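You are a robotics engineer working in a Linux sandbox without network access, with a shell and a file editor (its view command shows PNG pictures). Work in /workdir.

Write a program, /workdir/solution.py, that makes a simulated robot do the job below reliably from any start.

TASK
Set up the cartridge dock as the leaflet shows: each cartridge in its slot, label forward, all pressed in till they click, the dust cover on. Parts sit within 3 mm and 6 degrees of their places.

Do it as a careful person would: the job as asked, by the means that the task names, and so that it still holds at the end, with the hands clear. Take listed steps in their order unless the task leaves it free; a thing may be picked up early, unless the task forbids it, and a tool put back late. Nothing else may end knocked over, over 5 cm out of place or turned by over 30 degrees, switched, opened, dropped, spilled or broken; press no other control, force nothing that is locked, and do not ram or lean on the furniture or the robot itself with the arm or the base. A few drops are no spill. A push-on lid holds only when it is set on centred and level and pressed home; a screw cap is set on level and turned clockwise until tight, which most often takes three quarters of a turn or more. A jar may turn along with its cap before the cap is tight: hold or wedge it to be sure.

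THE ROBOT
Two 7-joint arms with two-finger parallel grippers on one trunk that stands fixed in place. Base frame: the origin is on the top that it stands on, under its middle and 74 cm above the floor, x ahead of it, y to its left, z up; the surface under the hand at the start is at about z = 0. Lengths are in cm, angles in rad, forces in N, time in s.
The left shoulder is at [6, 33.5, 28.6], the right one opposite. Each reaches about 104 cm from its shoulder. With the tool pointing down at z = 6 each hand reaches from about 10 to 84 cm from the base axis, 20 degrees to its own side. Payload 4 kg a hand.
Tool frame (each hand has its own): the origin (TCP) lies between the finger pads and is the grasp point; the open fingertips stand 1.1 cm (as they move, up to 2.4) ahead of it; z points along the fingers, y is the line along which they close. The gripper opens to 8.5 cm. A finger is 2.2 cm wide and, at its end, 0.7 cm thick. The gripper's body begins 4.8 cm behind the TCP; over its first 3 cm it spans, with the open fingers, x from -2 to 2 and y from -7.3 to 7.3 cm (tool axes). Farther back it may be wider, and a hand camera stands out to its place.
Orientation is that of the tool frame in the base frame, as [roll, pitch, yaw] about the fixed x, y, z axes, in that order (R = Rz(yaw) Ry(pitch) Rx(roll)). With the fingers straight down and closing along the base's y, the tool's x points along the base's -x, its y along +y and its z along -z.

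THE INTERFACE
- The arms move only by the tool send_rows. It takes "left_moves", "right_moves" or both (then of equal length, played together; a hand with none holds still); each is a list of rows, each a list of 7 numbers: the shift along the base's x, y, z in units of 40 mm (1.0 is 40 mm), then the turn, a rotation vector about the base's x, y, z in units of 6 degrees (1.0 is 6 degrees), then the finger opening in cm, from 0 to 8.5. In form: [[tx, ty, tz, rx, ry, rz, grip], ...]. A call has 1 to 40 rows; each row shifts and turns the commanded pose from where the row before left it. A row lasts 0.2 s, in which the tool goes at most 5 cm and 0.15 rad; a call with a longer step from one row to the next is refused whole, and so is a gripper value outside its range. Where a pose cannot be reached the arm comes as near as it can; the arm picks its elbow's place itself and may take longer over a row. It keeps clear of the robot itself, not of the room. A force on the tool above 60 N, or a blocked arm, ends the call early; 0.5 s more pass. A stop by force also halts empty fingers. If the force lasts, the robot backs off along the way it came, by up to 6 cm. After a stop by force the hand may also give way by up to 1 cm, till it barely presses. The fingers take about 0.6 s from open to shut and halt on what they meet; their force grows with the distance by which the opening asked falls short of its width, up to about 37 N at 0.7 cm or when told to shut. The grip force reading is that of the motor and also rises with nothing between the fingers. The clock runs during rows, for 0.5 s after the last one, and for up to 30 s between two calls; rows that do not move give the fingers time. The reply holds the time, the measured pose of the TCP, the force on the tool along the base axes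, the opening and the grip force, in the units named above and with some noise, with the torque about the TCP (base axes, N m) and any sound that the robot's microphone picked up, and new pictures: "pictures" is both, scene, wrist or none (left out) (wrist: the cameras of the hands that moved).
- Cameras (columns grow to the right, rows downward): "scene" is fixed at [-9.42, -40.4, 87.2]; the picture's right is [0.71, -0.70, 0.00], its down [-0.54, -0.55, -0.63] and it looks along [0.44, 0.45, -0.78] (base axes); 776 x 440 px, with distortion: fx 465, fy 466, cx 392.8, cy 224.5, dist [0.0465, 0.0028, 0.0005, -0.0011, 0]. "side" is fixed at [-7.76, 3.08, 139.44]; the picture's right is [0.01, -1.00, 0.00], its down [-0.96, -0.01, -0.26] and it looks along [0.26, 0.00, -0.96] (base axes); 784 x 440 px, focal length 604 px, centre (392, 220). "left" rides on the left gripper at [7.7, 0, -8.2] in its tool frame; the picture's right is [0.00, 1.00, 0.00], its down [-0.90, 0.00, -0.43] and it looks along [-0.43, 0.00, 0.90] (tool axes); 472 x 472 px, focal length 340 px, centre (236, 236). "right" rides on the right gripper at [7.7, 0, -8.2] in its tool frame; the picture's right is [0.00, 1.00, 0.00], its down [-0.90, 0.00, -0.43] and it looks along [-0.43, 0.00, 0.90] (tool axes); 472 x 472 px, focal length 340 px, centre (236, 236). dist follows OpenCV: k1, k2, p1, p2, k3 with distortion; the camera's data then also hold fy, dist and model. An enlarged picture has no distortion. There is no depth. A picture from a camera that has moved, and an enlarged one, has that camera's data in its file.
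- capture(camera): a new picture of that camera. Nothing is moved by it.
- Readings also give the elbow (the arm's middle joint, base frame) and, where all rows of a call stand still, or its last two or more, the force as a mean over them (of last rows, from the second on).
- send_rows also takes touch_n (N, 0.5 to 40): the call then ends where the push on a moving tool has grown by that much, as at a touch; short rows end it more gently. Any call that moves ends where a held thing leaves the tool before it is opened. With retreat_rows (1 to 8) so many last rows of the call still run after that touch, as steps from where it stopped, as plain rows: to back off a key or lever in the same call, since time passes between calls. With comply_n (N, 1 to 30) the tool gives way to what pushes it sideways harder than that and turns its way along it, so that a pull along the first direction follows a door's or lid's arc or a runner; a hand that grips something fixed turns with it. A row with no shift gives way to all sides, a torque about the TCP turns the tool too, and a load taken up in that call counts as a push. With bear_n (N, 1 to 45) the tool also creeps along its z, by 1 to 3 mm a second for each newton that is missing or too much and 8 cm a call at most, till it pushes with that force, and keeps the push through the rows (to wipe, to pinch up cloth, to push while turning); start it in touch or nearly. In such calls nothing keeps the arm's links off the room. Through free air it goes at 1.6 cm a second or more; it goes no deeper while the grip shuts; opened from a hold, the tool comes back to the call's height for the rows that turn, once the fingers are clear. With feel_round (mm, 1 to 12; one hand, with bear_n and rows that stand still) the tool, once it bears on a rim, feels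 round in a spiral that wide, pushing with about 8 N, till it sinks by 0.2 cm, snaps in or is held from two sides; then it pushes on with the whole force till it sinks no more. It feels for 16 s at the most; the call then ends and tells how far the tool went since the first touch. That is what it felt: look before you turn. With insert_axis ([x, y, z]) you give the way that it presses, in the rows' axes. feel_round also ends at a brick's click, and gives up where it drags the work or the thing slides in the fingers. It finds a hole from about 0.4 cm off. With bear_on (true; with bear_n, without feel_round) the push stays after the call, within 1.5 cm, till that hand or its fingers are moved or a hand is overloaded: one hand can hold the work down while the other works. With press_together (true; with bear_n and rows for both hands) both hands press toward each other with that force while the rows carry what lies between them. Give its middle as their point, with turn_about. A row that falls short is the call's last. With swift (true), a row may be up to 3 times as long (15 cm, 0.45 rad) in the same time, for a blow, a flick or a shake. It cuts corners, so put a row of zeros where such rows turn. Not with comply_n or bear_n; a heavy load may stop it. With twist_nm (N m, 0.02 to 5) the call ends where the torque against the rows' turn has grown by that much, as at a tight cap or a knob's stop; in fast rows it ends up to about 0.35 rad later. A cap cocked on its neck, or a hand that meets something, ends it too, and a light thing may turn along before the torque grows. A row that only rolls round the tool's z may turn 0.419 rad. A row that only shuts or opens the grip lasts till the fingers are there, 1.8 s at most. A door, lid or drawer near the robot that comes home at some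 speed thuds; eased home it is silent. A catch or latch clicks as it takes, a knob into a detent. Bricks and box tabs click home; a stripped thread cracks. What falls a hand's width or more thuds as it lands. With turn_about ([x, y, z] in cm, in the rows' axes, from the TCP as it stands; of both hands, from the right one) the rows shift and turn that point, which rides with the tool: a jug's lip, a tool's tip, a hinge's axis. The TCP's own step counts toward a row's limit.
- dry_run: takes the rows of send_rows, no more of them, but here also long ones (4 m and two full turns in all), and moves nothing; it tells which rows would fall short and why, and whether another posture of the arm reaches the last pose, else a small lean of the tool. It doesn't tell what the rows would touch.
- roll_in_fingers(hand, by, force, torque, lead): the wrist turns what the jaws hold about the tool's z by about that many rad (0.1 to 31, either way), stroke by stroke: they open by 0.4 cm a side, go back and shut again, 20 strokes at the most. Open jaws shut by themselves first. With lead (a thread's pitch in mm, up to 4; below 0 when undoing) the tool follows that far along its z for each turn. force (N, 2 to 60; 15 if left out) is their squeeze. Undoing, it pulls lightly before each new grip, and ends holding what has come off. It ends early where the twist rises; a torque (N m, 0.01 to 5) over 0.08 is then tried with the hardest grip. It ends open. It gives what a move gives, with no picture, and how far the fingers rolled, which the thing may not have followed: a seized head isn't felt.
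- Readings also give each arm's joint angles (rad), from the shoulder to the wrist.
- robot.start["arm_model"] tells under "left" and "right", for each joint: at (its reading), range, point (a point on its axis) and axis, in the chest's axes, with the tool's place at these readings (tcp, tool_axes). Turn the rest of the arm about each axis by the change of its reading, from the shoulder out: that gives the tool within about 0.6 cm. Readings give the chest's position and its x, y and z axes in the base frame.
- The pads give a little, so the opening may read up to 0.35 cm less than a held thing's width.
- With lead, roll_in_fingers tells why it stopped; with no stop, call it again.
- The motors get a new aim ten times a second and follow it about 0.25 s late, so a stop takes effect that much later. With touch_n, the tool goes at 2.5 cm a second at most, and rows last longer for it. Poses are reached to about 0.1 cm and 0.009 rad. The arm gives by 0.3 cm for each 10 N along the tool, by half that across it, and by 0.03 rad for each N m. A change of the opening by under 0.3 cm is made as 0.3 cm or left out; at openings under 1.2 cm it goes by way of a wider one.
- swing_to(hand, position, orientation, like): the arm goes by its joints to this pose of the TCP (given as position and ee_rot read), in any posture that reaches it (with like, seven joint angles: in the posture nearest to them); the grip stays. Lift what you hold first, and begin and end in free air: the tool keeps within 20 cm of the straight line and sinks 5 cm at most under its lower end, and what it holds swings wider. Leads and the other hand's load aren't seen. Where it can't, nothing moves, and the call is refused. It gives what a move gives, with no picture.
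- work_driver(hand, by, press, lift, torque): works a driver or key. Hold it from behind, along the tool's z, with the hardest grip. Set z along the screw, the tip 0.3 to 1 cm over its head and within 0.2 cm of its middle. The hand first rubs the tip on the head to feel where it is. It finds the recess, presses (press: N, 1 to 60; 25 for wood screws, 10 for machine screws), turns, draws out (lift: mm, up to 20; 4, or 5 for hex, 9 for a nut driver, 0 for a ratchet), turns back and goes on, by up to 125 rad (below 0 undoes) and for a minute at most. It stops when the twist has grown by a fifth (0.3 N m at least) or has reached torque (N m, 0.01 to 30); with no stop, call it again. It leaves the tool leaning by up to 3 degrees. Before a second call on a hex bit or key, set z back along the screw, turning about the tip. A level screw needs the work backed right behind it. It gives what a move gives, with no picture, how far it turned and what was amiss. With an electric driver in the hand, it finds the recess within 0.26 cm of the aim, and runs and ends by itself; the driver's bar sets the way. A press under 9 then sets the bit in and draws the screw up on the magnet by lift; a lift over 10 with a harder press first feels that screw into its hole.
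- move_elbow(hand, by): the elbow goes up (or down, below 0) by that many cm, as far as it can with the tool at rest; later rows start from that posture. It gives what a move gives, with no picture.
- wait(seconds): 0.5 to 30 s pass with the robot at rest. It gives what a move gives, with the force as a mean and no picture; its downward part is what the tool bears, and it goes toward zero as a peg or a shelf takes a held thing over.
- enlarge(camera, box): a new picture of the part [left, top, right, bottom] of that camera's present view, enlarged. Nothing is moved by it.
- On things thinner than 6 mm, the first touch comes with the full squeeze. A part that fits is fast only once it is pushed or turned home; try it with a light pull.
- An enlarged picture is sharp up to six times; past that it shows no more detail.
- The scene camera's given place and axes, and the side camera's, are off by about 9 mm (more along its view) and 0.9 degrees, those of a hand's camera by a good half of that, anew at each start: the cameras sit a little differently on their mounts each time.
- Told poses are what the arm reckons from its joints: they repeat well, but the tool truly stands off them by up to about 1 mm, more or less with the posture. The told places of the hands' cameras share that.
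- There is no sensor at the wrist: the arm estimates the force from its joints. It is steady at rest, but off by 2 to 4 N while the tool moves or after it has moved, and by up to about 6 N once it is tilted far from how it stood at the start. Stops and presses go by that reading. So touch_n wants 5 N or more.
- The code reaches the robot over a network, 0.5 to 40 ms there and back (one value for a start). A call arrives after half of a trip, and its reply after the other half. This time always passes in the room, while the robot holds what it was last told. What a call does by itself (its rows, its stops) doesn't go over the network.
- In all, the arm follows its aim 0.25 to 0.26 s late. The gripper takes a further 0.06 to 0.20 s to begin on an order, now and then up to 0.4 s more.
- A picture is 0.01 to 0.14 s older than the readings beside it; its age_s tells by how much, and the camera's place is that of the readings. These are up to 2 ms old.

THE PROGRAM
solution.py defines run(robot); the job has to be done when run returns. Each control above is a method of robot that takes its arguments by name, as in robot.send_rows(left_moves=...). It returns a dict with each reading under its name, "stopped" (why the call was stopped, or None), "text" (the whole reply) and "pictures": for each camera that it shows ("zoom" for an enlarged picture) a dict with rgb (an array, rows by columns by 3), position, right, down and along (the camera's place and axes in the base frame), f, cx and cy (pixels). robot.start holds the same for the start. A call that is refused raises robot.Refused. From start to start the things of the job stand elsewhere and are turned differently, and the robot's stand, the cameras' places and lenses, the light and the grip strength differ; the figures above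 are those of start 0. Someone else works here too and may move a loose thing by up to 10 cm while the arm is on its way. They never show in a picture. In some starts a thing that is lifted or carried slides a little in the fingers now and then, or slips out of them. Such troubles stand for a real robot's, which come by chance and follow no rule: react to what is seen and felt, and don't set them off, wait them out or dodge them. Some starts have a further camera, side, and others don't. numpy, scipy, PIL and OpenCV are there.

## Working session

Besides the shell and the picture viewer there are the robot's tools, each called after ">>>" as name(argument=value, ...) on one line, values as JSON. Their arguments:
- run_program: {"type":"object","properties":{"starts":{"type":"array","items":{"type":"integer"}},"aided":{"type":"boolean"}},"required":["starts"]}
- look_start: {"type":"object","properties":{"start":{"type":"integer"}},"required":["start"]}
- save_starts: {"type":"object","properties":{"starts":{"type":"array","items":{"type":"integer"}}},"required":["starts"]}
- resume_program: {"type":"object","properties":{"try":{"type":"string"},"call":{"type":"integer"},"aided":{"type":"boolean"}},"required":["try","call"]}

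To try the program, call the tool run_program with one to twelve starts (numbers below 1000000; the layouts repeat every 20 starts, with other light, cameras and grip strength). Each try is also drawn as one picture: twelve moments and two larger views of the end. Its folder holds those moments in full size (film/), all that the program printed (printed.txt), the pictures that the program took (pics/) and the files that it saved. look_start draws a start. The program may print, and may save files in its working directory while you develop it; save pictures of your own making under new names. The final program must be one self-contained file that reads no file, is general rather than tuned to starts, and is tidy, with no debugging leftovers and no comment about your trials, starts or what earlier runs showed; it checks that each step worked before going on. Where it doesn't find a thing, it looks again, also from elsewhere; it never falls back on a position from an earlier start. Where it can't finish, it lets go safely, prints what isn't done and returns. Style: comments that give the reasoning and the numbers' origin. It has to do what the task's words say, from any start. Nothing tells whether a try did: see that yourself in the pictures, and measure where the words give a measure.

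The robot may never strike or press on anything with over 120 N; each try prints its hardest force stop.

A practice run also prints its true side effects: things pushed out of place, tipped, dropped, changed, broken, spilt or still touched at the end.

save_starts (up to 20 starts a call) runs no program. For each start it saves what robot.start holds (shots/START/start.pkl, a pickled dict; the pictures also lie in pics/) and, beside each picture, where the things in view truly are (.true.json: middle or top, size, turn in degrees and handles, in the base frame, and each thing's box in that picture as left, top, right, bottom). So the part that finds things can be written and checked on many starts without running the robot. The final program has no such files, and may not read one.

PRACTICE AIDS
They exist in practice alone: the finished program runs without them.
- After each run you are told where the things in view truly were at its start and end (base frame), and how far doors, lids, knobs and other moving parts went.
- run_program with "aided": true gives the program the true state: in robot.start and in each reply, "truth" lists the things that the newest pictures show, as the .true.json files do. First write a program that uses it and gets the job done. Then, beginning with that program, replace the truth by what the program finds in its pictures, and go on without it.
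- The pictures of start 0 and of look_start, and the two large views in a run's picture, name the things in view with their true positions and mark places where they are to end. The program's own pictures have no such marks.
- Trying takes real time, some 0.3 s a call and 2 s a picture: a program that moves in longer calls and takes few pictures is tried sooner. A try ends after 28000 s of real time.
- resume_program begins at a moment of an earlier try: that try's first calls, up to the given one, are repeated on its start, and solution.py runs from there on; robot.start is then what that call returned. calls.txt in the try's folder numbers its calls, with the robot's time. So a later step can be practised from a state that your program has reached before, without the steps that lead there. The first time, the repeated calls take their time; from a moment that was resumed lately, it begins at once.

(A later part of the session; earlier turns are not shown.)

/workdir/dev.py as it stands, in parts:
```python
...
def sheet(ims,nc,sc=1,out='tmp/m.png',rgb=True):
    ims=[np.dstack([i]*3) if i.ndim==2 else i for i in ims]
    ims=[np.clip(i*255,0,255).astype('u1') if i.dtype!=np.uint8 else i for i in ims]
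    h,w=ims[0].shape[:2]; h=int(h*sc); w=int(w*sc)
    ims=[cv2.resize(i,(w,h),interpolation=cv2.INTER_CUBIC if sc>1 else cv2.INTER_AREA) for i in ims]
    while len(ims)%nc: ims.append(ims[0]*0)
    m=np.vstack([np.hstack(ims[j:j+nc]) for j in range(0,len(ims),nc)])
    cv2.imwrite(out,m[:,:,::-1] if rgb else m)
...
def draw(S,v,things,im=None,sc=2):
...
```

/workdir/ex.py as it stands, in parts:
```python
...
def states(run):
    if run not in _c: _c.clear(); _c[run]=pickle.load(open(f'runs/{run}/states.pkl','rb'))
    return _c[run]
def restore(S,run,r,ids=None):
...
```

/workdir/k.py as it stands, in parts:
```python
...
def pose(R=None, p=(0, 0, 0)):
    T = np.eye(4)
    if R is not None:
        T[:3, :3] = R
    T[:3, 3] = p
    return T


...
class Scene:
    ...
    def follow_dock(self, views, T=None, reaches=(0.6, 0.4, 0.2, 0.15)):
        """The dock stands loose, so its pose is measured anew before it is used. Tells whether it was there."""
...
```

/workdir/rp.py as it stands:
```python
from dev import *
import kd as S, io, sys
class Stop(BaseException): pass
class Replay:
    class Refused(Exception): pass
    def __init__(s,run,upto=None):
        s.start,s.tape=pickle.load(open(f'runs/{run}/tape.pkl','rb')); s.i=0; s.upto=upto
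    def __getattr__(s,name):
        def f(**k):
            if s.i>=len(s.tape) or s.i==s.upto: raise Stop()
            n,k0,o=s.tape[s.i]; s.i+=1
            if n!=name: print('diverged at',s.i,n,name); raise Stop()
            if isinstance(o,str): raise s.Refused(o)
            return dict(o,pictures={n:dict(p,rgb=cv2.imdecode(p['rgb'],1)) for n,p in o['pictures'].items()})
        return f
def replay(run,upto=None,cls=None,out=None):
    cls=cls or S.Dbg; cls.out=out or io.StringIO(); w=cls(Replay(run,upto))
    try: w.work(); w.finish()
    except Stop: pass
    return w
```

```bash
cd /workdir && cat > d1.py <<'E'
from ex import *
import k as S
ims=[]
for run in sys.argv[1:]:
  for r in states(run)['recs']:
    if r['kind']!='dock': continue
    w,V,P=restore(S,run,r); sc=w.scene; T0=sc.dock.pose; t=r['truth']['cartridge dock']
    ok=sc.follow_dock(V); e0,e=T0[:2,3]-t['centre'][:2],sc.dock.pose[:2,3]-t['centre'][:2]
    yaw=lambda T:np.degrees(np.arctan2(T[1,0],T[0,0]))-90-t['yaw']
    held=[a.held.name[:4] for a in w.arms if a.held]
    print(run[-2:],r['n'],held,len(V),ok,t['centre'][:2],t['yaw'],'old' if t['n']<r['n']-1 else '',e0.round(2),round(yaw(T0),1),'->',e.round(2),round(yaw(sc.dock.pose),1))
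    if len(V)==1 and (np.abs(e).max()>.17 or abs(yaw(sc.dock.pose))>.8): ims.append(draw(S,V[0],[(sc.dock,sc.dock.pose)],sc=1))
sheet(ims[:8],4,1)
E
OMP_NUM_THREADS=1 python d1.py 014_start20 014_start22 014_start24
```

```text
20 104 ['purp'] 1 True [36.0, 8.0] -90.0  [-0.08  0.06] 0.2 -> [-0.08  0.05] 0.1
20 215 ['yell'] 1 True [36.0, 8.0] -90.0  [-0.08  0.05] 0.1 -> [-0.09  0.03] 0.2
20 294 ['gree'] 1 True [36.0, 8.0] -90.0  [-0.09  0.03] 0.2 -> [-0.08  0.06] 0.2
20 369 ['red '] 1 True [36.0, 8.0] -90.0  [-0.08  0.06] 0.2 -> [-0.12  0.12] 0.2
20 434 ['blue'] 1 True [36.0, 8.0] -90.0  [-0.12  0.12] 0.2 -> [-0.11  0.05] 0.2
20 510 ['oran'] 1 True [36.0, 8.0] -90.0  [-0.11  0.05] 0.2 -> [-0.15  0.01] 0.1
20 551 ['link'] 1 True [36.0, 8.0] -90.0  [-0.15  0.01] 0.1 -> [-0.12  0.36] 0.2
20 598 ['knob'] 1 True [36.0, 8.0] -90.0  [-0.12  0.36] 0.2 -> [-0.12  0.29] 0.1
20 614 [] 3 True [36.0, 8.0] -90.0  [-0.12  0.29] 0.1 -> [-0.15  0.04] 0.1
20 646 ['gree'] 1 True [36.2, 8.2] -89.0  [-0.35 -0.16] -0.9 -> [-0.11 -0.03] 0.4
20 662 [] 3 True [36.2, 8.2] -89.0  [-0.11 -0.03] 0.4 -> [-0.12 -0.03] 0.4
20 695 [] 3 True [36.1, 8.1] -89.0  [-0.02  0.07] 0.4 -> [-0.16  0.05] 0.0
20 729 ['gree'] 1 True [36.3, 7.4] -90.0  [-0.36  0.75] 1.0 -> [-0.07 -0.06] -0.1
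20 746 [] 3 True [36.3, 7.4] -90.0  [-0.07 -0.06] -0.1 -> [-0.08 -0.02] -0.0
20 784 ['dust'] 1 True [36.3, 7.4] -90.0  [-0.08 -0.02] -0.0 -> [-0.04 -0.02] -0.1
20 800 [] 3 True [36.3, 7.4] -90.0  [-0.04 -0.02] -0.1 -> [-0.05 -0.02] -0.1
22 109 ['purp'] 1 True [36.0, 8.0] -90.0  [0.01 0.  ] 0.0 -> [0.   0.03] 0.0
22 191 ['yell'] 1 True [36.0, 8.0] -90.0  [0.   0.03] 0.0 -> [0.06 0.02] 0.0
22 284 ['gree'] 1 True [36.0, 8.0] -90.0  [0.06 0.02] 0.0 -> [ 0.01 -0.01] 0.0
22 380 ['red '] 1 True [36.0, 8.0] -90.0  [ 0.01 -0.01] 0.0 -> [0.01 0.03] 0.0
22 428 ['blue'] 1 True [36.0, 8.0] -90.0  [0.01 0.03] 0.0 -> [-0.01  0.05] 0.0
22 483 ['oran'] 1 True [36.0, 8.0] -90.0  [-0.01  0.05] 0.0 -> [ 0.03 -0.  ] 0.0
22 527 ['link'] 1 True [36.0, 8.0] -90.0  [ 0.03 -0.  ] 0.0 -> [0.05 0.42] 0.0
22 548 ['link'] 1 True [36.0, 8.0] -90.0  [0.05 0.42] 0.0 -> [0.04 0.37] 0.0
24 104 ['purp'] 1 True [36.0, -2.0] -90.0  [-0.01  0.02] 0.1 -> [0.02 0.01] 0.2
24 156 ['yell'] 1 True [36.0, -2.0] -90.0  [0.02 0.01] 0.2 -> [ 0.01 -0.01] 0.1
24 252 ['gree'] 1 True [36.0, -2.0] -90.0  [ 0.01 -0.01] 0.1 -> [-0.01 -0.  ] 0.2
24 312 ['red '] 1 True [36.0, -2.0] -90.0  [-0.01 -0.  ] 0.2 -> [0.01 0.02] 0.1
24 352 ['blue'] 1 True [36.0, -2.0] -90.0  [0.01 0.02] 0.1 -> [-0.  0.] 0.1
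24 463 ['oran'] 1 True [36.0, -2.0] -90.0  [-0.  0.] 0.1 -> [0. 0.] 0.1
24 510 ['link'] 1 True [36.0, -2.0] -90.0  [0. 0.] 0.1 -> [-0.04  0.42] 0.3
24 559 ['knob'] 1 True [36.0, -2.0] -90.0  [-0.04  0.42] 0.3 -> [-0.02  0.29] 0.2
24 579 ['knob'] 1 True [35.5, -1.8] -93.0  [0.48 0.09] 3.2 -> [0.03 0.32] 0.4
24 596 [] 3 True [35.5, -1.8] -93.0  [0.03 0.32] 0.4 -> [0.02 0.01] 0.3
24 632 ['purp'] 1 True [35.7, -1.5] -93.0  [-0.18 -0.29] 0.3 -> [ 0.01 -0.04] 0.2
24 649 [] 3 True [35.7, -1.5] -93.0  [ 0.01 -0.04] 0.2 -> [-0.02  0.01] 0.2
24 683 [] 3 True [35.7, -1.5] -93.0  [-0.02  0.01] 0.2 -> [-0.04  0.02] 0.2
24 727 ['dust'] 1 True [35.7, -1.5] -93.0  [-0.04  0.02] 0.2 -> [-0.02  0.04] 0.2
24 743 [] 3 True [35.7, -1.5] -93.0  [-0.02  0.04] 0.2 -> [-0.02  0.01] 0.2
```

View /workdir/tmp/m.png

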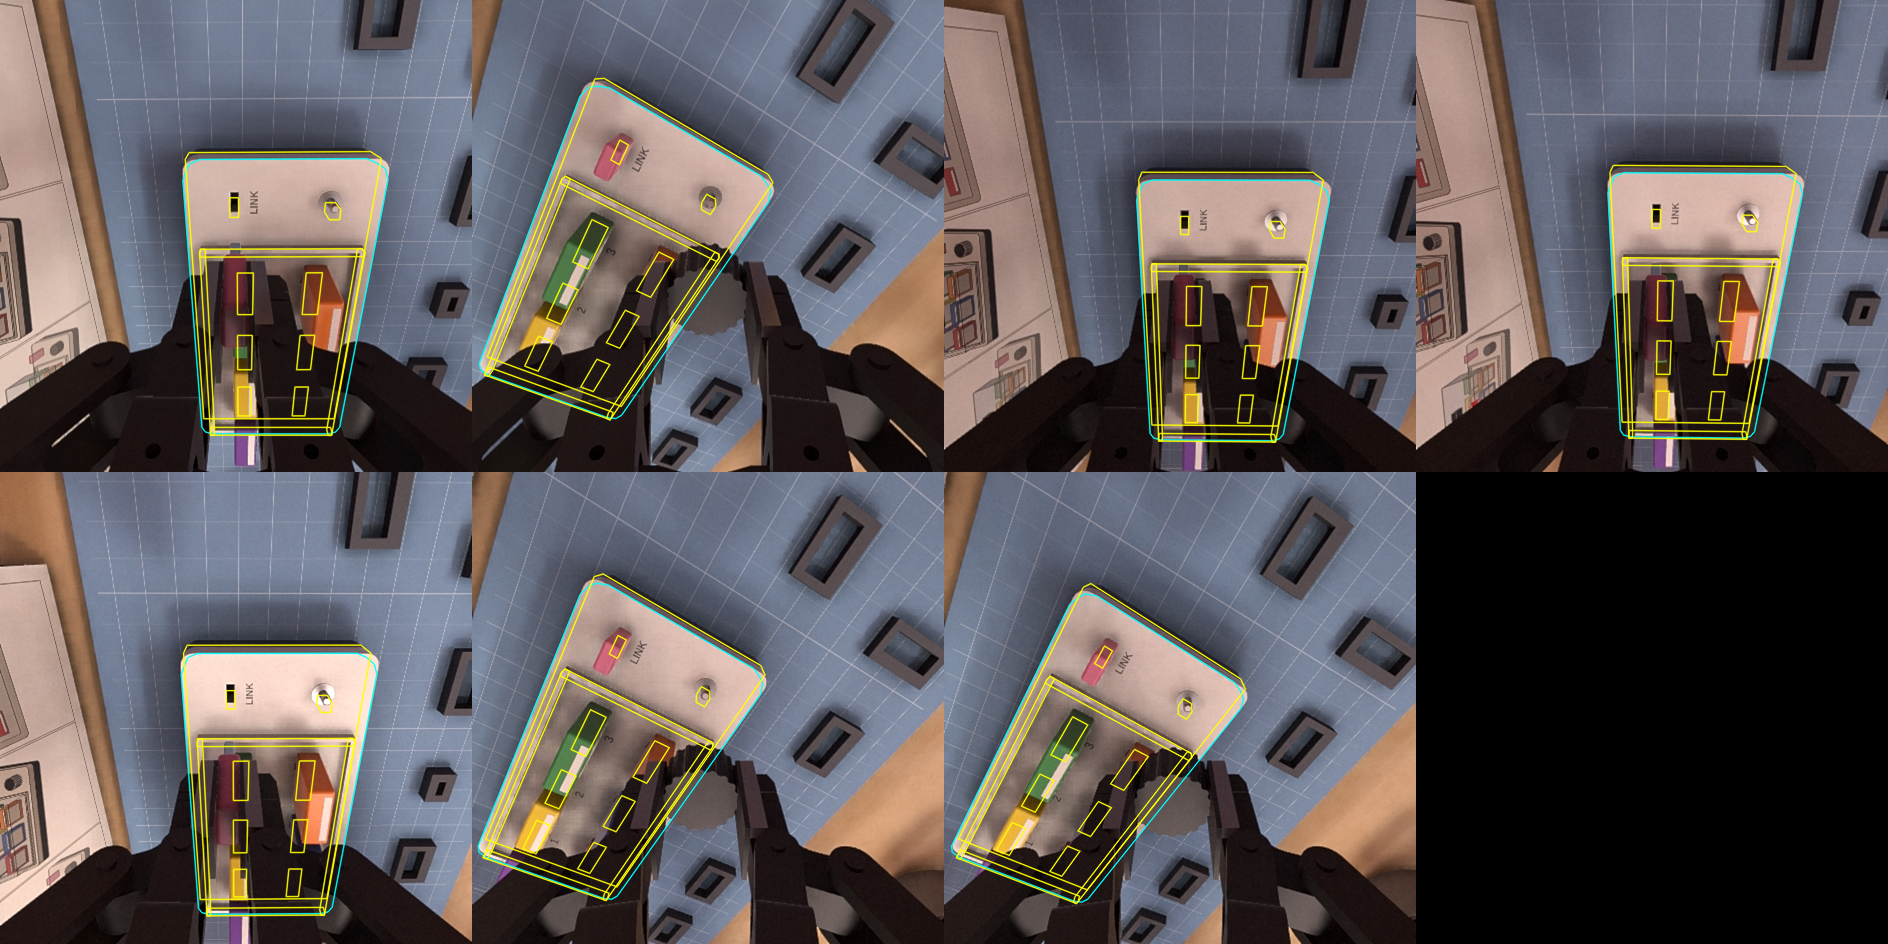

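```bash
cd /workdir && wc -l src/*.py && cat src/00_head.py src/10_geom.py src/45_things.py
```

```text
   10 src/00_head.py
   65 src/10_geom.py
   80 src/20_kin.py
   74 src/30_body.py
  255 src/40_arms.py
  169 src/45_things.py
  131 src/50_views.py
  148 src/55_fit.py
  265 src/60_scene.py
  200 src/70_looks.py
  192 src/80_plans.py
  230 src/90_work.py
 1819 total
import contextlib
import functools
import itertools

import cv2
import numpy as np
from scipy import ndimage
from scipy.spatial.distance import cdist
from scipy.spatial.transform import Rotation as Rot

# ----------------------------------------------------------------------------- geometry
# Poses are 4 x 4 matrices, lengths are in cm, and angles are in degrees unless they are joint angles.
X, Y, Z = np.eye(3)


def unit(v):
    v = np.asarray(v, float)
    return v / (np.linalg.norm(v, axis=-1, keepdims=True) + 1e-12)


def cross(a, b):
    """As np.cross, which is slow on small arrays."""
    return a[..., [1, 2, 0]] * b[..., [2, 0, 1]] - a[..., [2, 0, 1]] * b[..., [1, 2, 0]]


def pose(R=None, p=(0, 0, 0)):
    T = np.eye(4)
    if R is not None:
        T[:3, :3] = R
    T[:3, 3] = p
    return T


def shift(v):
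    return pose(None, v)


def turn(axis, degrees):
    return pose(Rot.from_rotvec(unit(axis) * np.radians(degrees)).as_matrix())


def twist(d):
    """A small change of pose: a shift in cm, then a rotation vector in rad."""
    return pose(Rot.from_rotvec(d[3:6]).as_matrix(), d[:3])


def frame(y, z, p=(0, 0, 0)):
    """The pose at p with this z axis and with its y axis as near to y as can be."""
    z = unit(z)
    x = unit(cross(y, z))
    return pose(np.column_stack([x, cross(z, x), z]), p)


def apply(T, points):
    return np.asarray(points, float) @ T[:3, :3].T + T[:3, 3]


def angle_between(a, b):
    return float(np.degrees(np.arccos(np.clip(unit(a) @ unit(b), -1, 1))))


def apart(A, B):
    """How far two poses differ, in cm and in degrees."""
    cosine = (np.trace(A[:3, :3].T @ B[:3, :3]) - 1) / 2
    return float(np.linalg.norm(A[:3, 3] - B[:3, 3])), float(np.degrees(np.arccos(np.clip(cosine, -1, 1))))


def circle(count):
    angles = np.arange(count) * 2 * np.pi / count
    return np.column_stack([np.cos(angles), np.sin(angles)])


def corners(centre, size):
    return np.array(centre, float) + np.array(list(itertools.product((-.5, .5), repeat=3))) * size


# ----------------------------------------------------------------------------- the things of the job
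# All sizes were measured in enlarged hand-camera pictures and by closing the fingers on the parts.
class Solid:
    """A convex piece of a thing, in one material: a box with rounded edges, or a cylinder round z."""

    def __init__(self, centre, size, tone, bevel=0.0, cylinder=False):
        self.tone, self.size = tone, np.array(size, float)
        self.box = shift(centre), self.size
        if cylinder:
            vertices = [(*p, z) for p in circle(32) * size[0] / 2 for z in (-size[2] / 2, size[2] / 2)]
        else:
            signs, inner = corners((0, 0, 0), 2), corners((0, 0, 0), self.size - 2 * np.asarray(bevel))
            outwards = unit(list(itertools.product((0, 1), repeat=3))[1:])
            vertices = (inner[:, None] + signs[:, None] * outwards * bevel).reshape(-1, 3)
        self.vertices = np.unique(np.round(vertices, 4), axis=0) + centre
        # Spots on the surface, about half a centimetre apart; each normal is as long as its spot's area.
        spots, normals = [], []
        for axis, sign in itertools.product(range(3), (-1, 1)):
            counts = np.clip(np.round(self.size / 0.5), 1, 12).astype(int)
            counts[axis] = 1
            face = (np.indices(counts).reshape(3, -1).T + 0.5) / counts - 0.5
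            face[:, axis] = sign / 2
            spots.append(face * self.size)
            normals += [sign * np.eye(3)[axis] * np.delete(self.size, axis).prod() / len(face)] * len(face)
        spots, normals = np.vstack(spots), np.array(normals)
        if cylinder:
            spots[:, :2] = unit(spots[:, :2]) * np.abs(spots[:, :2]).max(axis=1, keepdims=True)
            side = normals[:, 2] == 0
            normals[side, :2] = unit(spots[side, :2]) * np.linalg.norm(normals[side], axis=1, keepdims=True)
        wanted = np.linalg.norm(normals, axis=1) > 0
        self.spots, self.normals = spots[wanted] + centre, normals[wanted]
        # Each face reaches to the middle of the rounding at its edges.
        self.faces = [(normal, corners(centre, self.size - 0.6 * np.asarray(bevel))[corners((0, 0, 0), 2) @ normal > 0])
                      for normal in (X, -X, Y, -Y, Z, -Z)]
        if cylinder:
            self.faces = [(normal, self.vertices[(self.vertices - centre) @ normal > 0]) for normal in (Z, -Z)]


QUARTER_TURNS = [pose(R) for R in Rot.create_group("O").as_matrix().round()]


class Thing:
    """A thing made of solids, the first being its body, and of flat marks on that body."""

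    def __init__(self, name, solids, marks=(), outlined=1):
        self.name, self.solids, self.marks = name, solids, marks
        self.body = solids[0]
        self.outlined = solids[:outlined]       # the solids whose outlines give its pose
        for mark in marks:
            if mark.tone != "pit":
                bare = gap_to_boxes(np.pad(self.body.spots, ((0, 0), (0, 1)))[:, None], [mark.box]) > 0.15
                self.body.spots, self.body.normals = self.body.spots[bare], self.body.normals[bare]
        # The turns that leave the body's outline as it is; the other solids and the marks tell them apart.
        self.twins = np.array([T for T in QUARTER_TURNS if np.allclose(np.abs(T[:3, :3]) @ self.body.size, self.body.size)])
        self.vertices = np.vstack([solid.vertices for solid in solids])
        self.pose = None        # where it is believed to be
        self.views = []         # the pictures that this belief rests on

    def boxes(self, T=None, opaque=False):
        T = self.pose if T is None else T
        return [(T @ solid.box[0], solid.size) for solid in self.solids
                if solid.tone != "hole" and not (opaque and solid.tone == "glass")]

    def lowest(self, T):
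        return (self.vertices @ np.swapaxes(T[..., 2:3, :3], -1, -2))[..., 0].min(axis=-1) + T[..., 2, 3]


BOARD_TOP, HOLDER_TOP, DECK = 0.9, 2.0, 4.3
# The dock's frame lies in the middle of its deck, with x to the back and y to the left.
SLOTS = [(x, 2.4 + y, 0) for x in (2.3, -2.3) for y in (5.4, 0, -5.4)]
LINK, SHAFT, RIM = (3.0, -9.4, 0), (-2.8, -9.4, 0), (0, 2.4, 0)


def make_dock():
    holes = [Solid(slot, (1.08, 3.48, 0), "hole") for slot in SLOTS] + [Solid(LINK, (0.53, 1.28, 0), "hole")]
    rim = [Solid(np.add(RIM, (5.05 * side, 0, 0.25)), (0.3, 17.9, 0.5), None) for side in (-1, 1)]
    rim += [Solid(np.add(RIM, (0, 8.8 * side, 0.25)), (10.4, 0.3, 0.5), None) for side in (-1, 1)]
    return Thing("dock", [Solid((0, 0, -0.75), (12, 24, 1.5), "white", (0.9, 0.9, 0.05)), *holes, *rim,
                          Solid((0, 0, -2.45), (12, 24, 1.9), None), Solid(np.add(SHAFT, 0.6 * Z), (0.6, 0.6, 1.2), None)],
                 outlined=8)


def make_board():
    return Thing("board", [Solid((0, 0, -BOARD_TOP / 2), (32, 66, BOARD_TOP), "board")])


def make_leaflet():
    """An A3 sheet on a stand; its frame lies in the middle of the foot of its face, with z up the face."""
    return Thing("leaflet", [Solid((0, 0, 14.85), (0, 42, 29.7), "white"), Solid((3.2, 0, 14.85), (6, 42, 29.7), None)])


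def make_holder(size):
    return Thing("holder", [Solid((0, 0, (BOARD_TOP - HOLDER_TOP) / 2), (*size, HOLDER_TOP - BOARD_TOP), "black")])


class Pinch:
    """Two opposite faces of a part for the fingers to close on, with the grips (tool poses) that do so."""

    def __init__(self, T, section, width, cost=0):
        """T lies midway between the faces, with y across them; section is their size along its x and z."""
        self.width, self.area, self.cost = width, section[0] * section[1], cost
        counts = np.ceil(np.array(section) / 0.25).astype(int)
        cells = ((np.indices(counts).reshape(2, -1).T + 0.5) / counts - 0.5) * section
        self.spots = apply(T, np.insert(cells, 1, 0, axis=1))
        grips = []
        for angle in range(0, 360, 15):
            R = turn(Y, angle)
            across, deep = np.abs(R[:3:2, :3:2]) @ section / 2
            reach = int(max(across - 0.4, 0) / 0.5)
            grips += [T @ R @ shift((i * 0.5, 0, depth - deep - tip_ahead(width)))
                      for i in range(-reach, reach + 1) for depth in (0.7, 1.0, 1.3, 1.7, 2.1, 2.5)]
        grips = np.vstack([grips, grips @ turn(Z, 180)])
        self.grips = grips[self.contact(grips)[0] > 0.25]

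    def contact(self, grips):
        """For each grip: the area under a pad (2.2 by 3.7 cm) as a share of a good one, and that area's middle."""
        local = (self.spots - grips[:, None, :3, 3]) @ grips[:, :3, :3]
        under = (np.abs(local[..., 0]) < 1.1) & (np.abs(local[..., 2] - tip_ahead(self.width) + 1.9) < 1.8)
        share = under.mean(axis=1) * self.area / min(self.area, 4)
        return np.minimum(share, 1), under @ self.spots / np.maximum(under.sum(axis=1, keepdims=True), 1)


class Part(Thing):
    """A thing that goes on to the dock. Its frame lies in the middle of its body and is turned as in the dock."""

    def __init__(self, name, solids, marks, outlined, pinches, place, travel, turns=(0,), clicks=True):
        super().__init__(name, solids, marks, outlined)
        self.pinches, self.clicks = pinches, clicks
        self.goals = [shift(place) @ turn(Z, angle) for angle in turns]     # in the dock's frame
        self.travel = travel    # how far it sinks from the first touch till it is home
        self.middle = (self.vertices.min(axis=0) + self.vertices.max(axis=0)) / 2
        self.balls = np.array([[*(T[:3, 3] + size * share), 0.5] for T, size in self.boxes(np.eye(4))
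                               for share in itertools.product(*(np.linspace(-0.5, 0.5, int(n / 2.5) + 2) for n in size))])
        self.hint = None        # where to look first while its pose is not known
        self.arm = None         # the arm that holds it
        self.seat = None        # its pose in the dock's frame, once it is home
        self.misses = 0         # presses that did not bring it home
        self.setbacks = 0
        self.taken_at = 0       # the count of setbacks when it was last picked up


def plug_pinches(body, plug):
    """Across the faces, across the edges, or from the top to the plug's end; 1.5 mm of each edge is rounded."""
    x, y, z = body
    return [Pinch(turn(Z, 90), (y - 0.3, z - 0.3), x), Pinch(np.eye(4), (x - 0.3, z - 0.3), y),
            Pinch(shift(-plug[2] / 2 * Z) @ turn(X, 90), plug[:2], z + plug[2], cost=3)]


def make_parts():
    """The parts in the leaflet's order: the back row, the front row, the link stick, the knob, the cover."""
    parts = []
    body, plug = (1.6, 4.2, 4.2), (1.0, 3.4, 1.4)
    pinches = plug_pinches(body, plug)
    for colour, slot in zip(("purple", "yellow", "green", "red", "blue", "orange"), SLOTS):
        label, strip = Solid((-0.8, 0, 0), (0, 3.4, 3.2), "pale"), Solid((-0.35, 0, 2.1), (0.4, 3.4, 0), "pale")
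        parts.append(Part(colour + " cartridge", [Solid((0, 0, 0), body, colour, 0.15), Solid(-2.8 * Z, plug, "black")],
                          [label, strip], 2, pinches, slot + 2.1 * Z, 1.4))
    body, plug = (0.9, 1.8, 3.2), (0.45, 1.2, 1.4)
    parts.append(Part("link stick", [Solid((0, 0, 0), body, "pink", 0.15), Solid(-2.3 * Z, plug, "metal")], [], 1,
                      plug_pinches(body, plug), LINK + 1.6 * Z, 1.4))
    # The knob has a round hole and no pointer, so it may go on at any turn.
    pinches = [Pinch(turn(Z, yaw), (0.8, 1.8), 2.75) for yaw in range(0, 180, 20)] + [Pinch(turn(X, 90), (2, 2), 1.8)]
    parts.append(Part("knob", [Solid((0, 0, 0), (2.75, 2.75, 1.8), "black", cylinder=True)],
                      [Solid(-0.9 * Z, (0.4, 0.4, 0), "pit")], 1, pinches, SHAFT + 1.0 * Z, 1.1, range(0, 360, 20)))
    # The cover's body is its handle; its clear box stands inside the dock's rim.
    parts.append(Part("dust cover", [Solid((0, 0, 0), (1.4, 3.6, 1.8), "black", 0.25), Solid(-3.4 * Z, (9.6, 17, 5), "glass")],
                      [], 2, [Pinch(turn(Z, 90), (3.1, 1.5), 1.4)], RIM + 5.9 * Z, 0.5, (0, 180), clicks=False))
    return parts
```

```bash
cd /workdir && cat src/90_work.py
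```

```text
# ----------------------------------------------------------------------------- doing the job
TOUCH = 8       # N; the force reading is off by up to 4 N while the tool moves
PRESS = 25      # N; the latches take at less, and the fingers hold more
TRIES = 12      # setbacks allowed for each part


class Worker(Planner):
    """Brings the parts home one by one. Each step is chosen from the present state, so any step can be redone."""

    def hold(self, arm, part, pinch, grip):
        if part.arm:
            part.arm.held = None
        part.arm, arm.held, arm.pinch, arm.grip = arm, part, pinch, grip

    def let_go(self, arm):
        """Opens the fingers and backs out along them."""
        if arm.held:
            arm.held.arm, arm.held = None, None
        arm.way_out = backed(arm.tool, STANDOFF)
        self.fingers(arm, arm.pinch.width + PLAY)
        self.back_out(arm)

    def back_out(self, arm):
        if arm.way_out is not None:
            goal, arm.way_out = arm.way_out, None
            self.rows(arm, goal, step=1.5)

    def take(self, arm, part, pinch, play, grip, other=None):
        """Goes in to a part, on the table or in the other hand, and closes the fingers on it."""
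        tool = part.pose @ grip
        way = self.reach_in(arm, tool, -STANDOFF * tool[:3, 2], pinch.width + play, other, margin=0.5)
        if not way:
            raise Setback(f"the {arm.name} hand cannot reach the {part.name}")
        self.swing(arm, way[0])
        self.fingers(arm, pinch.width + play)
        arm.way_out = arm.tool
        for distance in (3.5, 3):
            view = self.snap(arm)
            if part.arm is None:
                self.confirm(part, view)
            elif not self.measure_grip(part.arm, view):
                raise Setback(f"the {part.name} does not show plainly in the {part.arm.name} hand")
            # The table's height is known better than the part's, so the fingertips are kept off it.
            fingers = place_balls(part.pose @ grip, hand_balls(round(pinch.width, 1)))
            lift = shift(max(0.2 - gap_to_boxes(fingers, [TABLE, *self.scene.board.boxes()]), 0) * Z)
            tool = lift @ part.pose @ grip
            self.line(arm, backed(tool, distance), step=1.0, touch_n=TOUCH)
        self.line(arm, tool, step=0.5, touch_n=TOUCH)
        grip = np.linalg.solve(part.pose, tool)
        self.rows(arm, opening=0, still=3)
        if abs(arm.gap - pinch.width) > 0.35:
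            gap = arm.gap
            self.fingers(arm, pinch.width + play)
            raise Setback(f"the fingers closed to {gap:.1f} cm instead of {pinch.width:.1f} cm")
        self.hold(arm, part, pinch, grip)

    def pick(self, part, plan):
        _, arm, pinch, play, grip = plan
        self.rest(arm.other)
        self.take(arm, part, pinch, play, grip)
        part.taken_at = part.setbacks
        arm.way_out = shift(STANDOFF * Z) @ arm.tool
        for goal in part.goals:
            # What already stands in its place is pressed again, not pulled: it may be latched after all.
            off = np.linalg.solve(self.scene.dock.pose @ goal, part.pose)
            if np.linalg.norm(off[:2, 3]) < 0.5 and off[2, 3] < part.travel + 0.3 and apart(off, np.eye(4))[1] < 12:
                return self.press(arm, goal)
        if self.rows(arm, shift(2.5 * Z) @ arm.tool, step=0.5, touch_n=2 * TOUCH)["stopped"]:
            self.let_go(arm)
            raise Setback(f"the {part.name} did not come up")
        self.line(arm, arm.way_out, step=1.5)
        arm.way_out = None

    def fetch(self, part):
        """Picks a part up, or else the loose neighbour that is in the fingers' way, and sets that aside."""
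        self.locate(part)
        for other in self.scene.loose():
            if other.pose is None and other.hint is not None:
                with contextlib.suppress(Setback):
                    self.locate(other)
        if part.pose is None:
            return
        plan = self.plan_pick(part)
        if plan:
            return self.pick(part, plan)
        others = [other for other in self.scene.loose() if other is not part and other.pose is not None]
        for other in sorted(others, key=lambda other: gap_to_boxes(np.append(part.pose[:3, 3], 0)[None], other.boxes()))[:3]:
            if self.plan_pick(part, without=(other,)):
                self.locate(other)
                if plan := self.plan_pick(other, aside=True):
                    self.pick(other, plan)
                    return self.set_down(other.arm, part.hint if part.pose is None else part.pose[:3, 3])
        raise Setback(f"there is no room for the fingers round the {part.name}")

    def hand_over(self, giver, plan):
        (_, pinch, grip, q), part, taker = plan, giver.held, giver.other
        self.rest(taker)
        self.swing(giver, q)
        self.take(taker, part, pinch, PLAY, grip, giver.behind_fingers(giver.q))
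        taker.way_out = None
        self.let_go(giver)
        self.rest(giver)

    def set_down(self, arm, away_from=None):
        plan = self.plan_set_down(arm, away_from)
        if not plan:
            raise Setback(f"there is no place to set the {arm.held.name} down")
        self.rest(arm.other)
        self.swing(arm, plan[1])
        arm.way_out, tool = arm.tool, plan[0] @ arm.grip
        self.line(arm, shift(3 * Z) @ tool, step=1.0, touch_n=TOUCH)
        self.rows(arm, shift(-0.1 * Z) @ tool, step=0.3, touch_n=6)
        self.let_go(arm)

    def insert(self, arm, plan):
        (_, goal, q), part = plan, arm.held
        self.rest(arm.other)
        self.swing(arm, q)
        self.look_at_grip(arm)
        if not self.scene.follow_dock([self.snap(arm)]):
            planned = self.scene.dock.pose
            self.refind_dock()
            if apart(planned, self.scene.dock.pose)[0] > 0.5:
                return
            self.rest(arm.other)
            self.swing(arm, q)
        if not np.isfinite(self.seating_cost(part, arm.pinch, arm.grip[None], goal)[0]):
            return
        tool = self.scene.dock.pose @ goal @ arm.grip
        arm.way_out = shift(STANDOFF * Z) @ tool
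        self.line(arm, arm.way_out)
        self.line(arm, shift((part.travel + 1.5) * Z) @ tool, step=1.0, touch_n=TOUCH)
        self.line(arm, shift((part.travel + 0.4) * Z) @ tool, step=0.4, touch_n=TOUCH)
        self.press(arm, goal)

    def press(self, arm, goal):
        """Feels for the opening, presses the part home, and lets go only if it went home."""
        part = arm.held
        reply = self.rows(arm, still=2, bear_n=PRESS, feel_round=min(4 + 2 * part.misses, 8), insert_axis=[0, 0, -1])
        clicked = any(line.startswith("heard") and ("snap" in line or "click" in line) for line in reply["text"].splitlines())
        proud = (part.pose - self.scene.dock.pose @ goal)[2, 3]
        if not (clicked or (proud < 0.2 and (part.misses or not part.clicks))):
            part.misses += 1
            raise Setback(f"the {part.name} did not go home: {proud:.1f} cm proud")
        part.seat = goal
        self.let_go(arm)
        self.scene.move_dock(self.scene.dock.pose)

    def check_dock(self):
        """Looks the dock over; a part that is not in its place counts as loose again. Tells if all are."""
        views = self.inspect(self.scene.dock.pose[:3, 3] + 3 * Z, 26)
        if not self.scene.follow_dock(views):
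            self.refind_dock()
            views = self.inspect(self.scene.dock.pose[:3, 3] + 3 * Z, 26)
        seated = [part for part in self.scene.parts if part.seat is not None]
        covered = self.scene.parts[-1] in seated
        for part in seated[-1:] if covered else seated:
            blockers = self.scene.blockers(part, part.pose)
            T = fit(part, part.pose, views, (0.6, 0.4, 0.3, 0.2, 0.15), blockers)
            if apart(T, part.pose)[0] > 0.3 or self.scene.missing(part, views):
                part.seat, part.pose = None, T
                raise Setback(f"the {part.name} is not in its place")

    def step(self, part):
        """Does the next thing that this part needs."""
        for arm in self.arms:
            if arm.held and arm.held is not part:
                return self.set_down(arm)
        arm = part.arm
        if arm is None:
            if part is self.scene.parts[-1]:
                self.check_dock()
            return self.fetch(part)
        # After two setbacks the grip is suspect, and the part is taken afresh.
        if part.setbacks >= part.taken_at + 2:
            return self.set_down(arm)
        direct = self.plan_seating(arm, part, arm.pinch, arm.grip)
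        if not direct or direct[0] > HANDOVER + 3:
            if meeting := self.plan_handover(arm):
                return self.hand_over(arm, meeting)
        return self.insert(arm, direct) if direct else self.set_down(arm)

    def recover(self):
        """Takes stock after a setback and brings both hands into free air."""
        self.call("wait", seconds=1.0)
        for arm in self.arms:
            self.back_out(arm)

    def attempt(self, action, *arguments):
        """Runs a step; tells whether it went through."""
        try:
            action(*arguments)
            return True
        except Setback as setback:
            print(f"Setback: {setback}.")
            with contextlib.suppress(Setback):
                self.recover()
            return False

    def work(self):
        if not any(self.attempt(self.get_bearings) for _ in range(3)):
            return
        for _ in range(150):
            part = next((part for part in self.scene.parts if part.seat is None), None)
            if part is None:
                if self.attempt(self.check_dock):
                    return
            elif not self.attempt(self.step, part):
                part.setbacks += 1
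                if part.setbacks > TRIES:
                    return

    def finish(self):
        """Leaves nothing in the hands and both hands clear."""
        for arm in self.arms:
            if arm.held:
                any(self.attempt(self.set_down, arm) or not arm.held for _ in range(2))
            self.attempt(self.rest, arm)


def run(robot):
    worker = Worker(robot)
    try:
        worker.work()
    finally:
        worker.finish()
    undone = [part.name for part in worker.scene.parts if part.seat is None]
    print("Not done: " + ", ".join(undone) + "." if undone else "The dock is set up.")
```

```bash
cd /workdir && cat src/70_looks.py
```

```text
# ----------------------------------------------------------------------------- looking
# The line of gaze in the tool frame. It runs 14 degrees above the camera's axis, through the middle of
# that part of the picture which the fingers leave free.
GAZE = shift((7.7, 0, -8.2)) @ turn(Y, -11.5) @ turn(Z, 90)
COMPASS = np.pad(circle(8), ((0, 0), (0, 1)))
# Places to look at for the left hand (x, y, lean along x); the right hand takes them mirrored. From 38 cm a
# picture covers 50 by 33 cm, so each spot shows in three of them, from different sides.
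SURVEY = ((33, 41, 0.25), (30, 28, -0.2), (31, 15, 0.2), (30, 3, -0.2))
OUTSKIRTS = ((48, 48, 0.4), (30, 52, 0), (18, 46, -0.3), (16, 20, -0.5), (16, 6, -0.3), (46, 8, 0.5), (50, 30, 0.4))
# Till the table has been seen, the hands keep over the height of the tallest loose thing and off the far
# edge, where the leaflet stands. After that, a swing still keeps over whatever may lie about unseen.
UNSEEN = [block((8, 66), (-60, 60), (0, 8)), (shift((57, 0, 13.3)) @ turn(Y, 27), (1, 120, 30))]
CLUTTER = block((8, 66), (-60, 60), (0, 5.5))


class Looker(Mover):
    """Takes pictures with the hand cameras and keeps the scene up to date."""

    def __init__(self, robot):
        super().__init__(robot, self.tall_things)
        self.scene = Scene()

    def tall_things(self, arm):
        if self.scene.board.pose is None:
            return [TABLE, *UNSEEN]
        tall = [(T, size) for T, size in self.scene.boxes((arm.held,)) if T[2, 3] + np.abs(T[2, :3]) @ size / 2 > 5.5]
        return [TABLE, CLUTTER, *tall, *(UNSEEN[1:] if self.scene.leaflet.pose is None else ())]

    def snap(self, arm):
        self.call("wait", seconds=0.5)      # a picture is older than its readings, so the arm has to be still
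        return View(self.call("capture", camera=arm.name)["pictures"][arm.name], arm)

    def viewpoints(self, arm, target, alongs, distance, rights):
        """The postures from which the camera has a free sight of the target: (cost, posture, along, right)."""
        found = []
        for along in unit(alongs):
            eye, short = target - distance * along, target - 3.5 * along
            sight = np.array(string_of_balls(eye + 5 * along, short, 1.5, 8))
            if (hidden(eye, short[None], self.scene.boxes((arm.held, arm.other.held)))[0]
                    or gap_to_balls(sight, arm.other.behind_fingers(arm.other.q)) < 0):
                continue
            for right in rights:
                option = self.posture(arm, frame(cross(along, right), along, eye) @ np.linalg.inv(GAZE))
                if option and gap_to_balls(sight, np.vstack([arm.balls(option[0][None])[0][0], arm.foot, MAST])) > 0:
                    found.append((option[1], option[0], along, right))
        return sorted(found, key=lambda option: option[0])

    def look(self, arm, options):
        """Takes a picture from the first of these viewpoints that can be reached: (view, along, right) or None."""
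        for _, q, along, right in options[:3]:
            if self.travel(arm, q):
                if not arm.held:
                    self.fingers(arm, 8.5)
                return self.snap(arm), along, right
        return None

    def survey(self, places):
        views = []
        for arm in self.arms:
            self.rest(arm.other)
            for x, y, lean in places:
                target = np.array([x, y * arm.side, 0])
                options = (self.viewpoints(arm, target, [lean * X - Z], 38, (X, -X))
                           or self.viewpoints(arm, target, 0.3 * COMPASS - Z, 34, COMPASS[::2]))
                if seen := self.look(arm, options):
                    views.append(seen[0])
        return views

    def inspect(self, target, distance):
        """Three pictures of a place, from directions 30 degrees or more apart."""
        views, used = [], []
        arms = sorted(self.arms, key=lambda arm: (arm.held is not None, -arm.side * target[1]))
        # Near the robot's feet and the leaflet, the usual lean of 24 degrees may be out of reach.
        for arm, leans, rights in [(arm, *choice) for arm in arms
                                   for choice in (((0.45,), COMPASS[::2]), ((0.15, 0.45, 0.9), COMPASS[1::2]))]:
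            while len(views) < 3:
                self.rest(arm.other)
                alongs = [lean * way - Z for lean in leans for way in COMPASS]
                alongs = [along for along in alongs if all(angle_between(along, old) > 30 for old in used)]
                seen = alongs and self.look(arm, self.viewpoints(arm, target, alongs, distance, rights))
                if not seen:
                    break
                views.append(seen[0])
                used.append(seen[1])
        return views

    def get_bearings(self):
        """Surveys the table, calibrates both cameras on the dock and finds the things."""
        views = self.survey(SURVEY)
        for arm in self.arms:
            own = [view for view in views if view.arm is arm]
            if not own:
                raise Setback(f"the {arm.name} camera had no view of the table")
            arm.white = balance(own)
        for view in views:
            view.develop()
        dock = self.scene.find_dock(views)
        if dock is None:
            views += self.survey(OUTSKIRTS)
            dock = self.scene.find_dock(views)
        if dock is None:
            raise Setback("the dock was not found")
        # A picture from above, one from aslant and one turned half round tell the camera's errors from the dock's place.
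        for arm in self.arms[::-1]:
            self.rest(arm.other)
            rights = (X, -X)
            for along in (-Z, 0.5 * X - Z, -Z):
                if seen := self.look(arm, self.viewpoints(arm, dock[:3, 3], [along], 20, (Y, -Y) if along[0] else rights)):
                    views.append(seen[0])
                    rights = rights if along[0] else (-seen[2],)
        self.scene.dock.pose = dock
        calibrate(self.scene.dock, views)
        if support(self.scene.dock, self.scene.dock.pose, views)[0] < 0.5:
            raise Setback("the pictures of the dock do not agree")
        self.scene.find_board(views)
        self.scene.find_leaflet(views)
        for part, places in self.scene.review(views).items():
            part.hint = places[0] if places else dock[:3, 3]

    def locate(self, part):
        """Measures a part from close by; if it is not where it was, looks round there and then everywhere."""
        visited, surveys = [], [SURVEY, OUTSKIRTS]
        places = [] if part.hint is None else [part.hint]
        for _ in range(9):
            places = [place for place in places if all(np.linalg.norm((place - old)[:2]) > 3 for old in visited)]
            close = part.pose is not None or bool(visited)
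            if part.pose is not None or places:
                target = part.pose[:3, 3] if part.pose is not None else places.pop(0)
                views = self.inspect(target, 23 if close else 32)
                visited.append(target if close else np.full(3, 999.0))
            elif surveys:
                target, views = None, self.survey(surveys.pop(0))
            else:
                break
            places = self.scene.review(views, target).get(part, [])[:2] + places if views else places
            if part.pose is not None and target is not None and close:
                if part.views[0] not in views:      # neither found nor plainly gone
                    part.pose = None
                elif np.linalg.norm(part.pose[:3, 3] - target) < 6:
                    return
        part.pose = part.hint = None
        raise Setback(f"the {part.name} was not found")

    def refind_dock(self):
        for views in (lambda: self.inspect(self.scene.dock.pose[:3, 3], 36), lambda: self.survey(SURVEY)):
            views = views()
            if self.scene.follow_dock(views):
                return
            T = self.scene.find_dock(views)
            if T is not None and self.scene.follow_dock(views, T, (1.5, 1.0, 0.6, 0.4, 0.2, 0.15)):
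                return
        raise Setback("the dock was not found again")

    def confirm(self, part, view):
        """Checks that a part and its neighbours are still where they were, and sharpens its pose."""
        blockers = self.scene.blockers(part, part.pose)
        alone = fit(part, part.pose, [view], (0.5, 0.3, 0.2), blockers, free=(0, 1, 5))
        moved = [other for other in self.scene.loose() if other.pose is not None
                 and apart(other.pose, part.pose)[0] < 15 and self.scene.missing(other, [view])]
        share, count = support(part, alone, [view], blockers)
        if moved or apart(alone, part.pose)[0] > 0.45 or (share < 0.3 and count > 25):
            raise Setback(f"the {(moved or [part])[0].name} is not where it was")
        part.views = part.views[-4:] + [view]
        part.pose = fit(part, part.pose, part.views, (0.3, 0.2, 0.15), blockers)

    def measure_grip(self, arm, view):
        """Measures how a part sits in a hand, from the other hand's picture. Tells whether it showed plainly.

        The pads centre it and square it, but leave it free to slide and to turn between them.
        """
        part, axes = arm.held, arm.tool[:3, :3]
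        blockers = self.scene.blockers(part, part.pose)
        slides = np.array([arm.tool @ shift((x, 0, z)) @ turn(Y, angle) for x in np.arange(-1.2, 1.3, 0.3)
                           for z in np.arange(-1.2, 2.2, 0.3) for angle in range(-40, 41, 8)]) @ np.linalg.inv(arm.grip)
        guesses = part.pose, slides[evidence(part, slides, [view], blockers)[0].argmax()]
        poses = [fit(part, T, [view], (0.5, 0.3, 0.2, 0.15), blockers, (0, 2, 4), axes) for T in guesses]
        stayed, slid = (self.scene.rate(part, T, [view], blockers) for T in poses)
        if stayed or slid:
            part.pose = poses[1] if slid > 1.25 * stayed else poses[0]
            arm.grip = np.linalg.solve(part.pose, arm.tool)
        return bool(stayed or slid)

    def look_at_grip(self, arm):
        """The other hand looks at the held part from the side: the hand's own camera sees it too much edge-on."""
        target = apply(arm.held.pose, arm.held.middle)
        options = []
        # The finger's links hide the part from more than 40 degrees above. Near and square on is best.
        for side, yaw, lean, distance in itertools.product((1, -1), (-45, -20, 20, 45), (0.4, 0.7), (21, 27)):
            along = apply(turn(Z, yaw), side * arm.tool[:3, 1]) - lean * Z
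            options += [(cost + distance / 8 + abs(yaw) / 50 + lean, *rest)
                        for cost, *rest in self.viewpoints(arm.other, target, [along], distance, COMPASS[::2])]
        options.sort(key=lambda option: option[0])
        for _ in range(2):
            seen = self.look(arm.other, options)
            if not seen or self.measure_grip(arm, seen[0]):
                break
            options = [option for option in options if angle_between(option[2], seen[1]) > 20]
        self.rest(arm.other)
```

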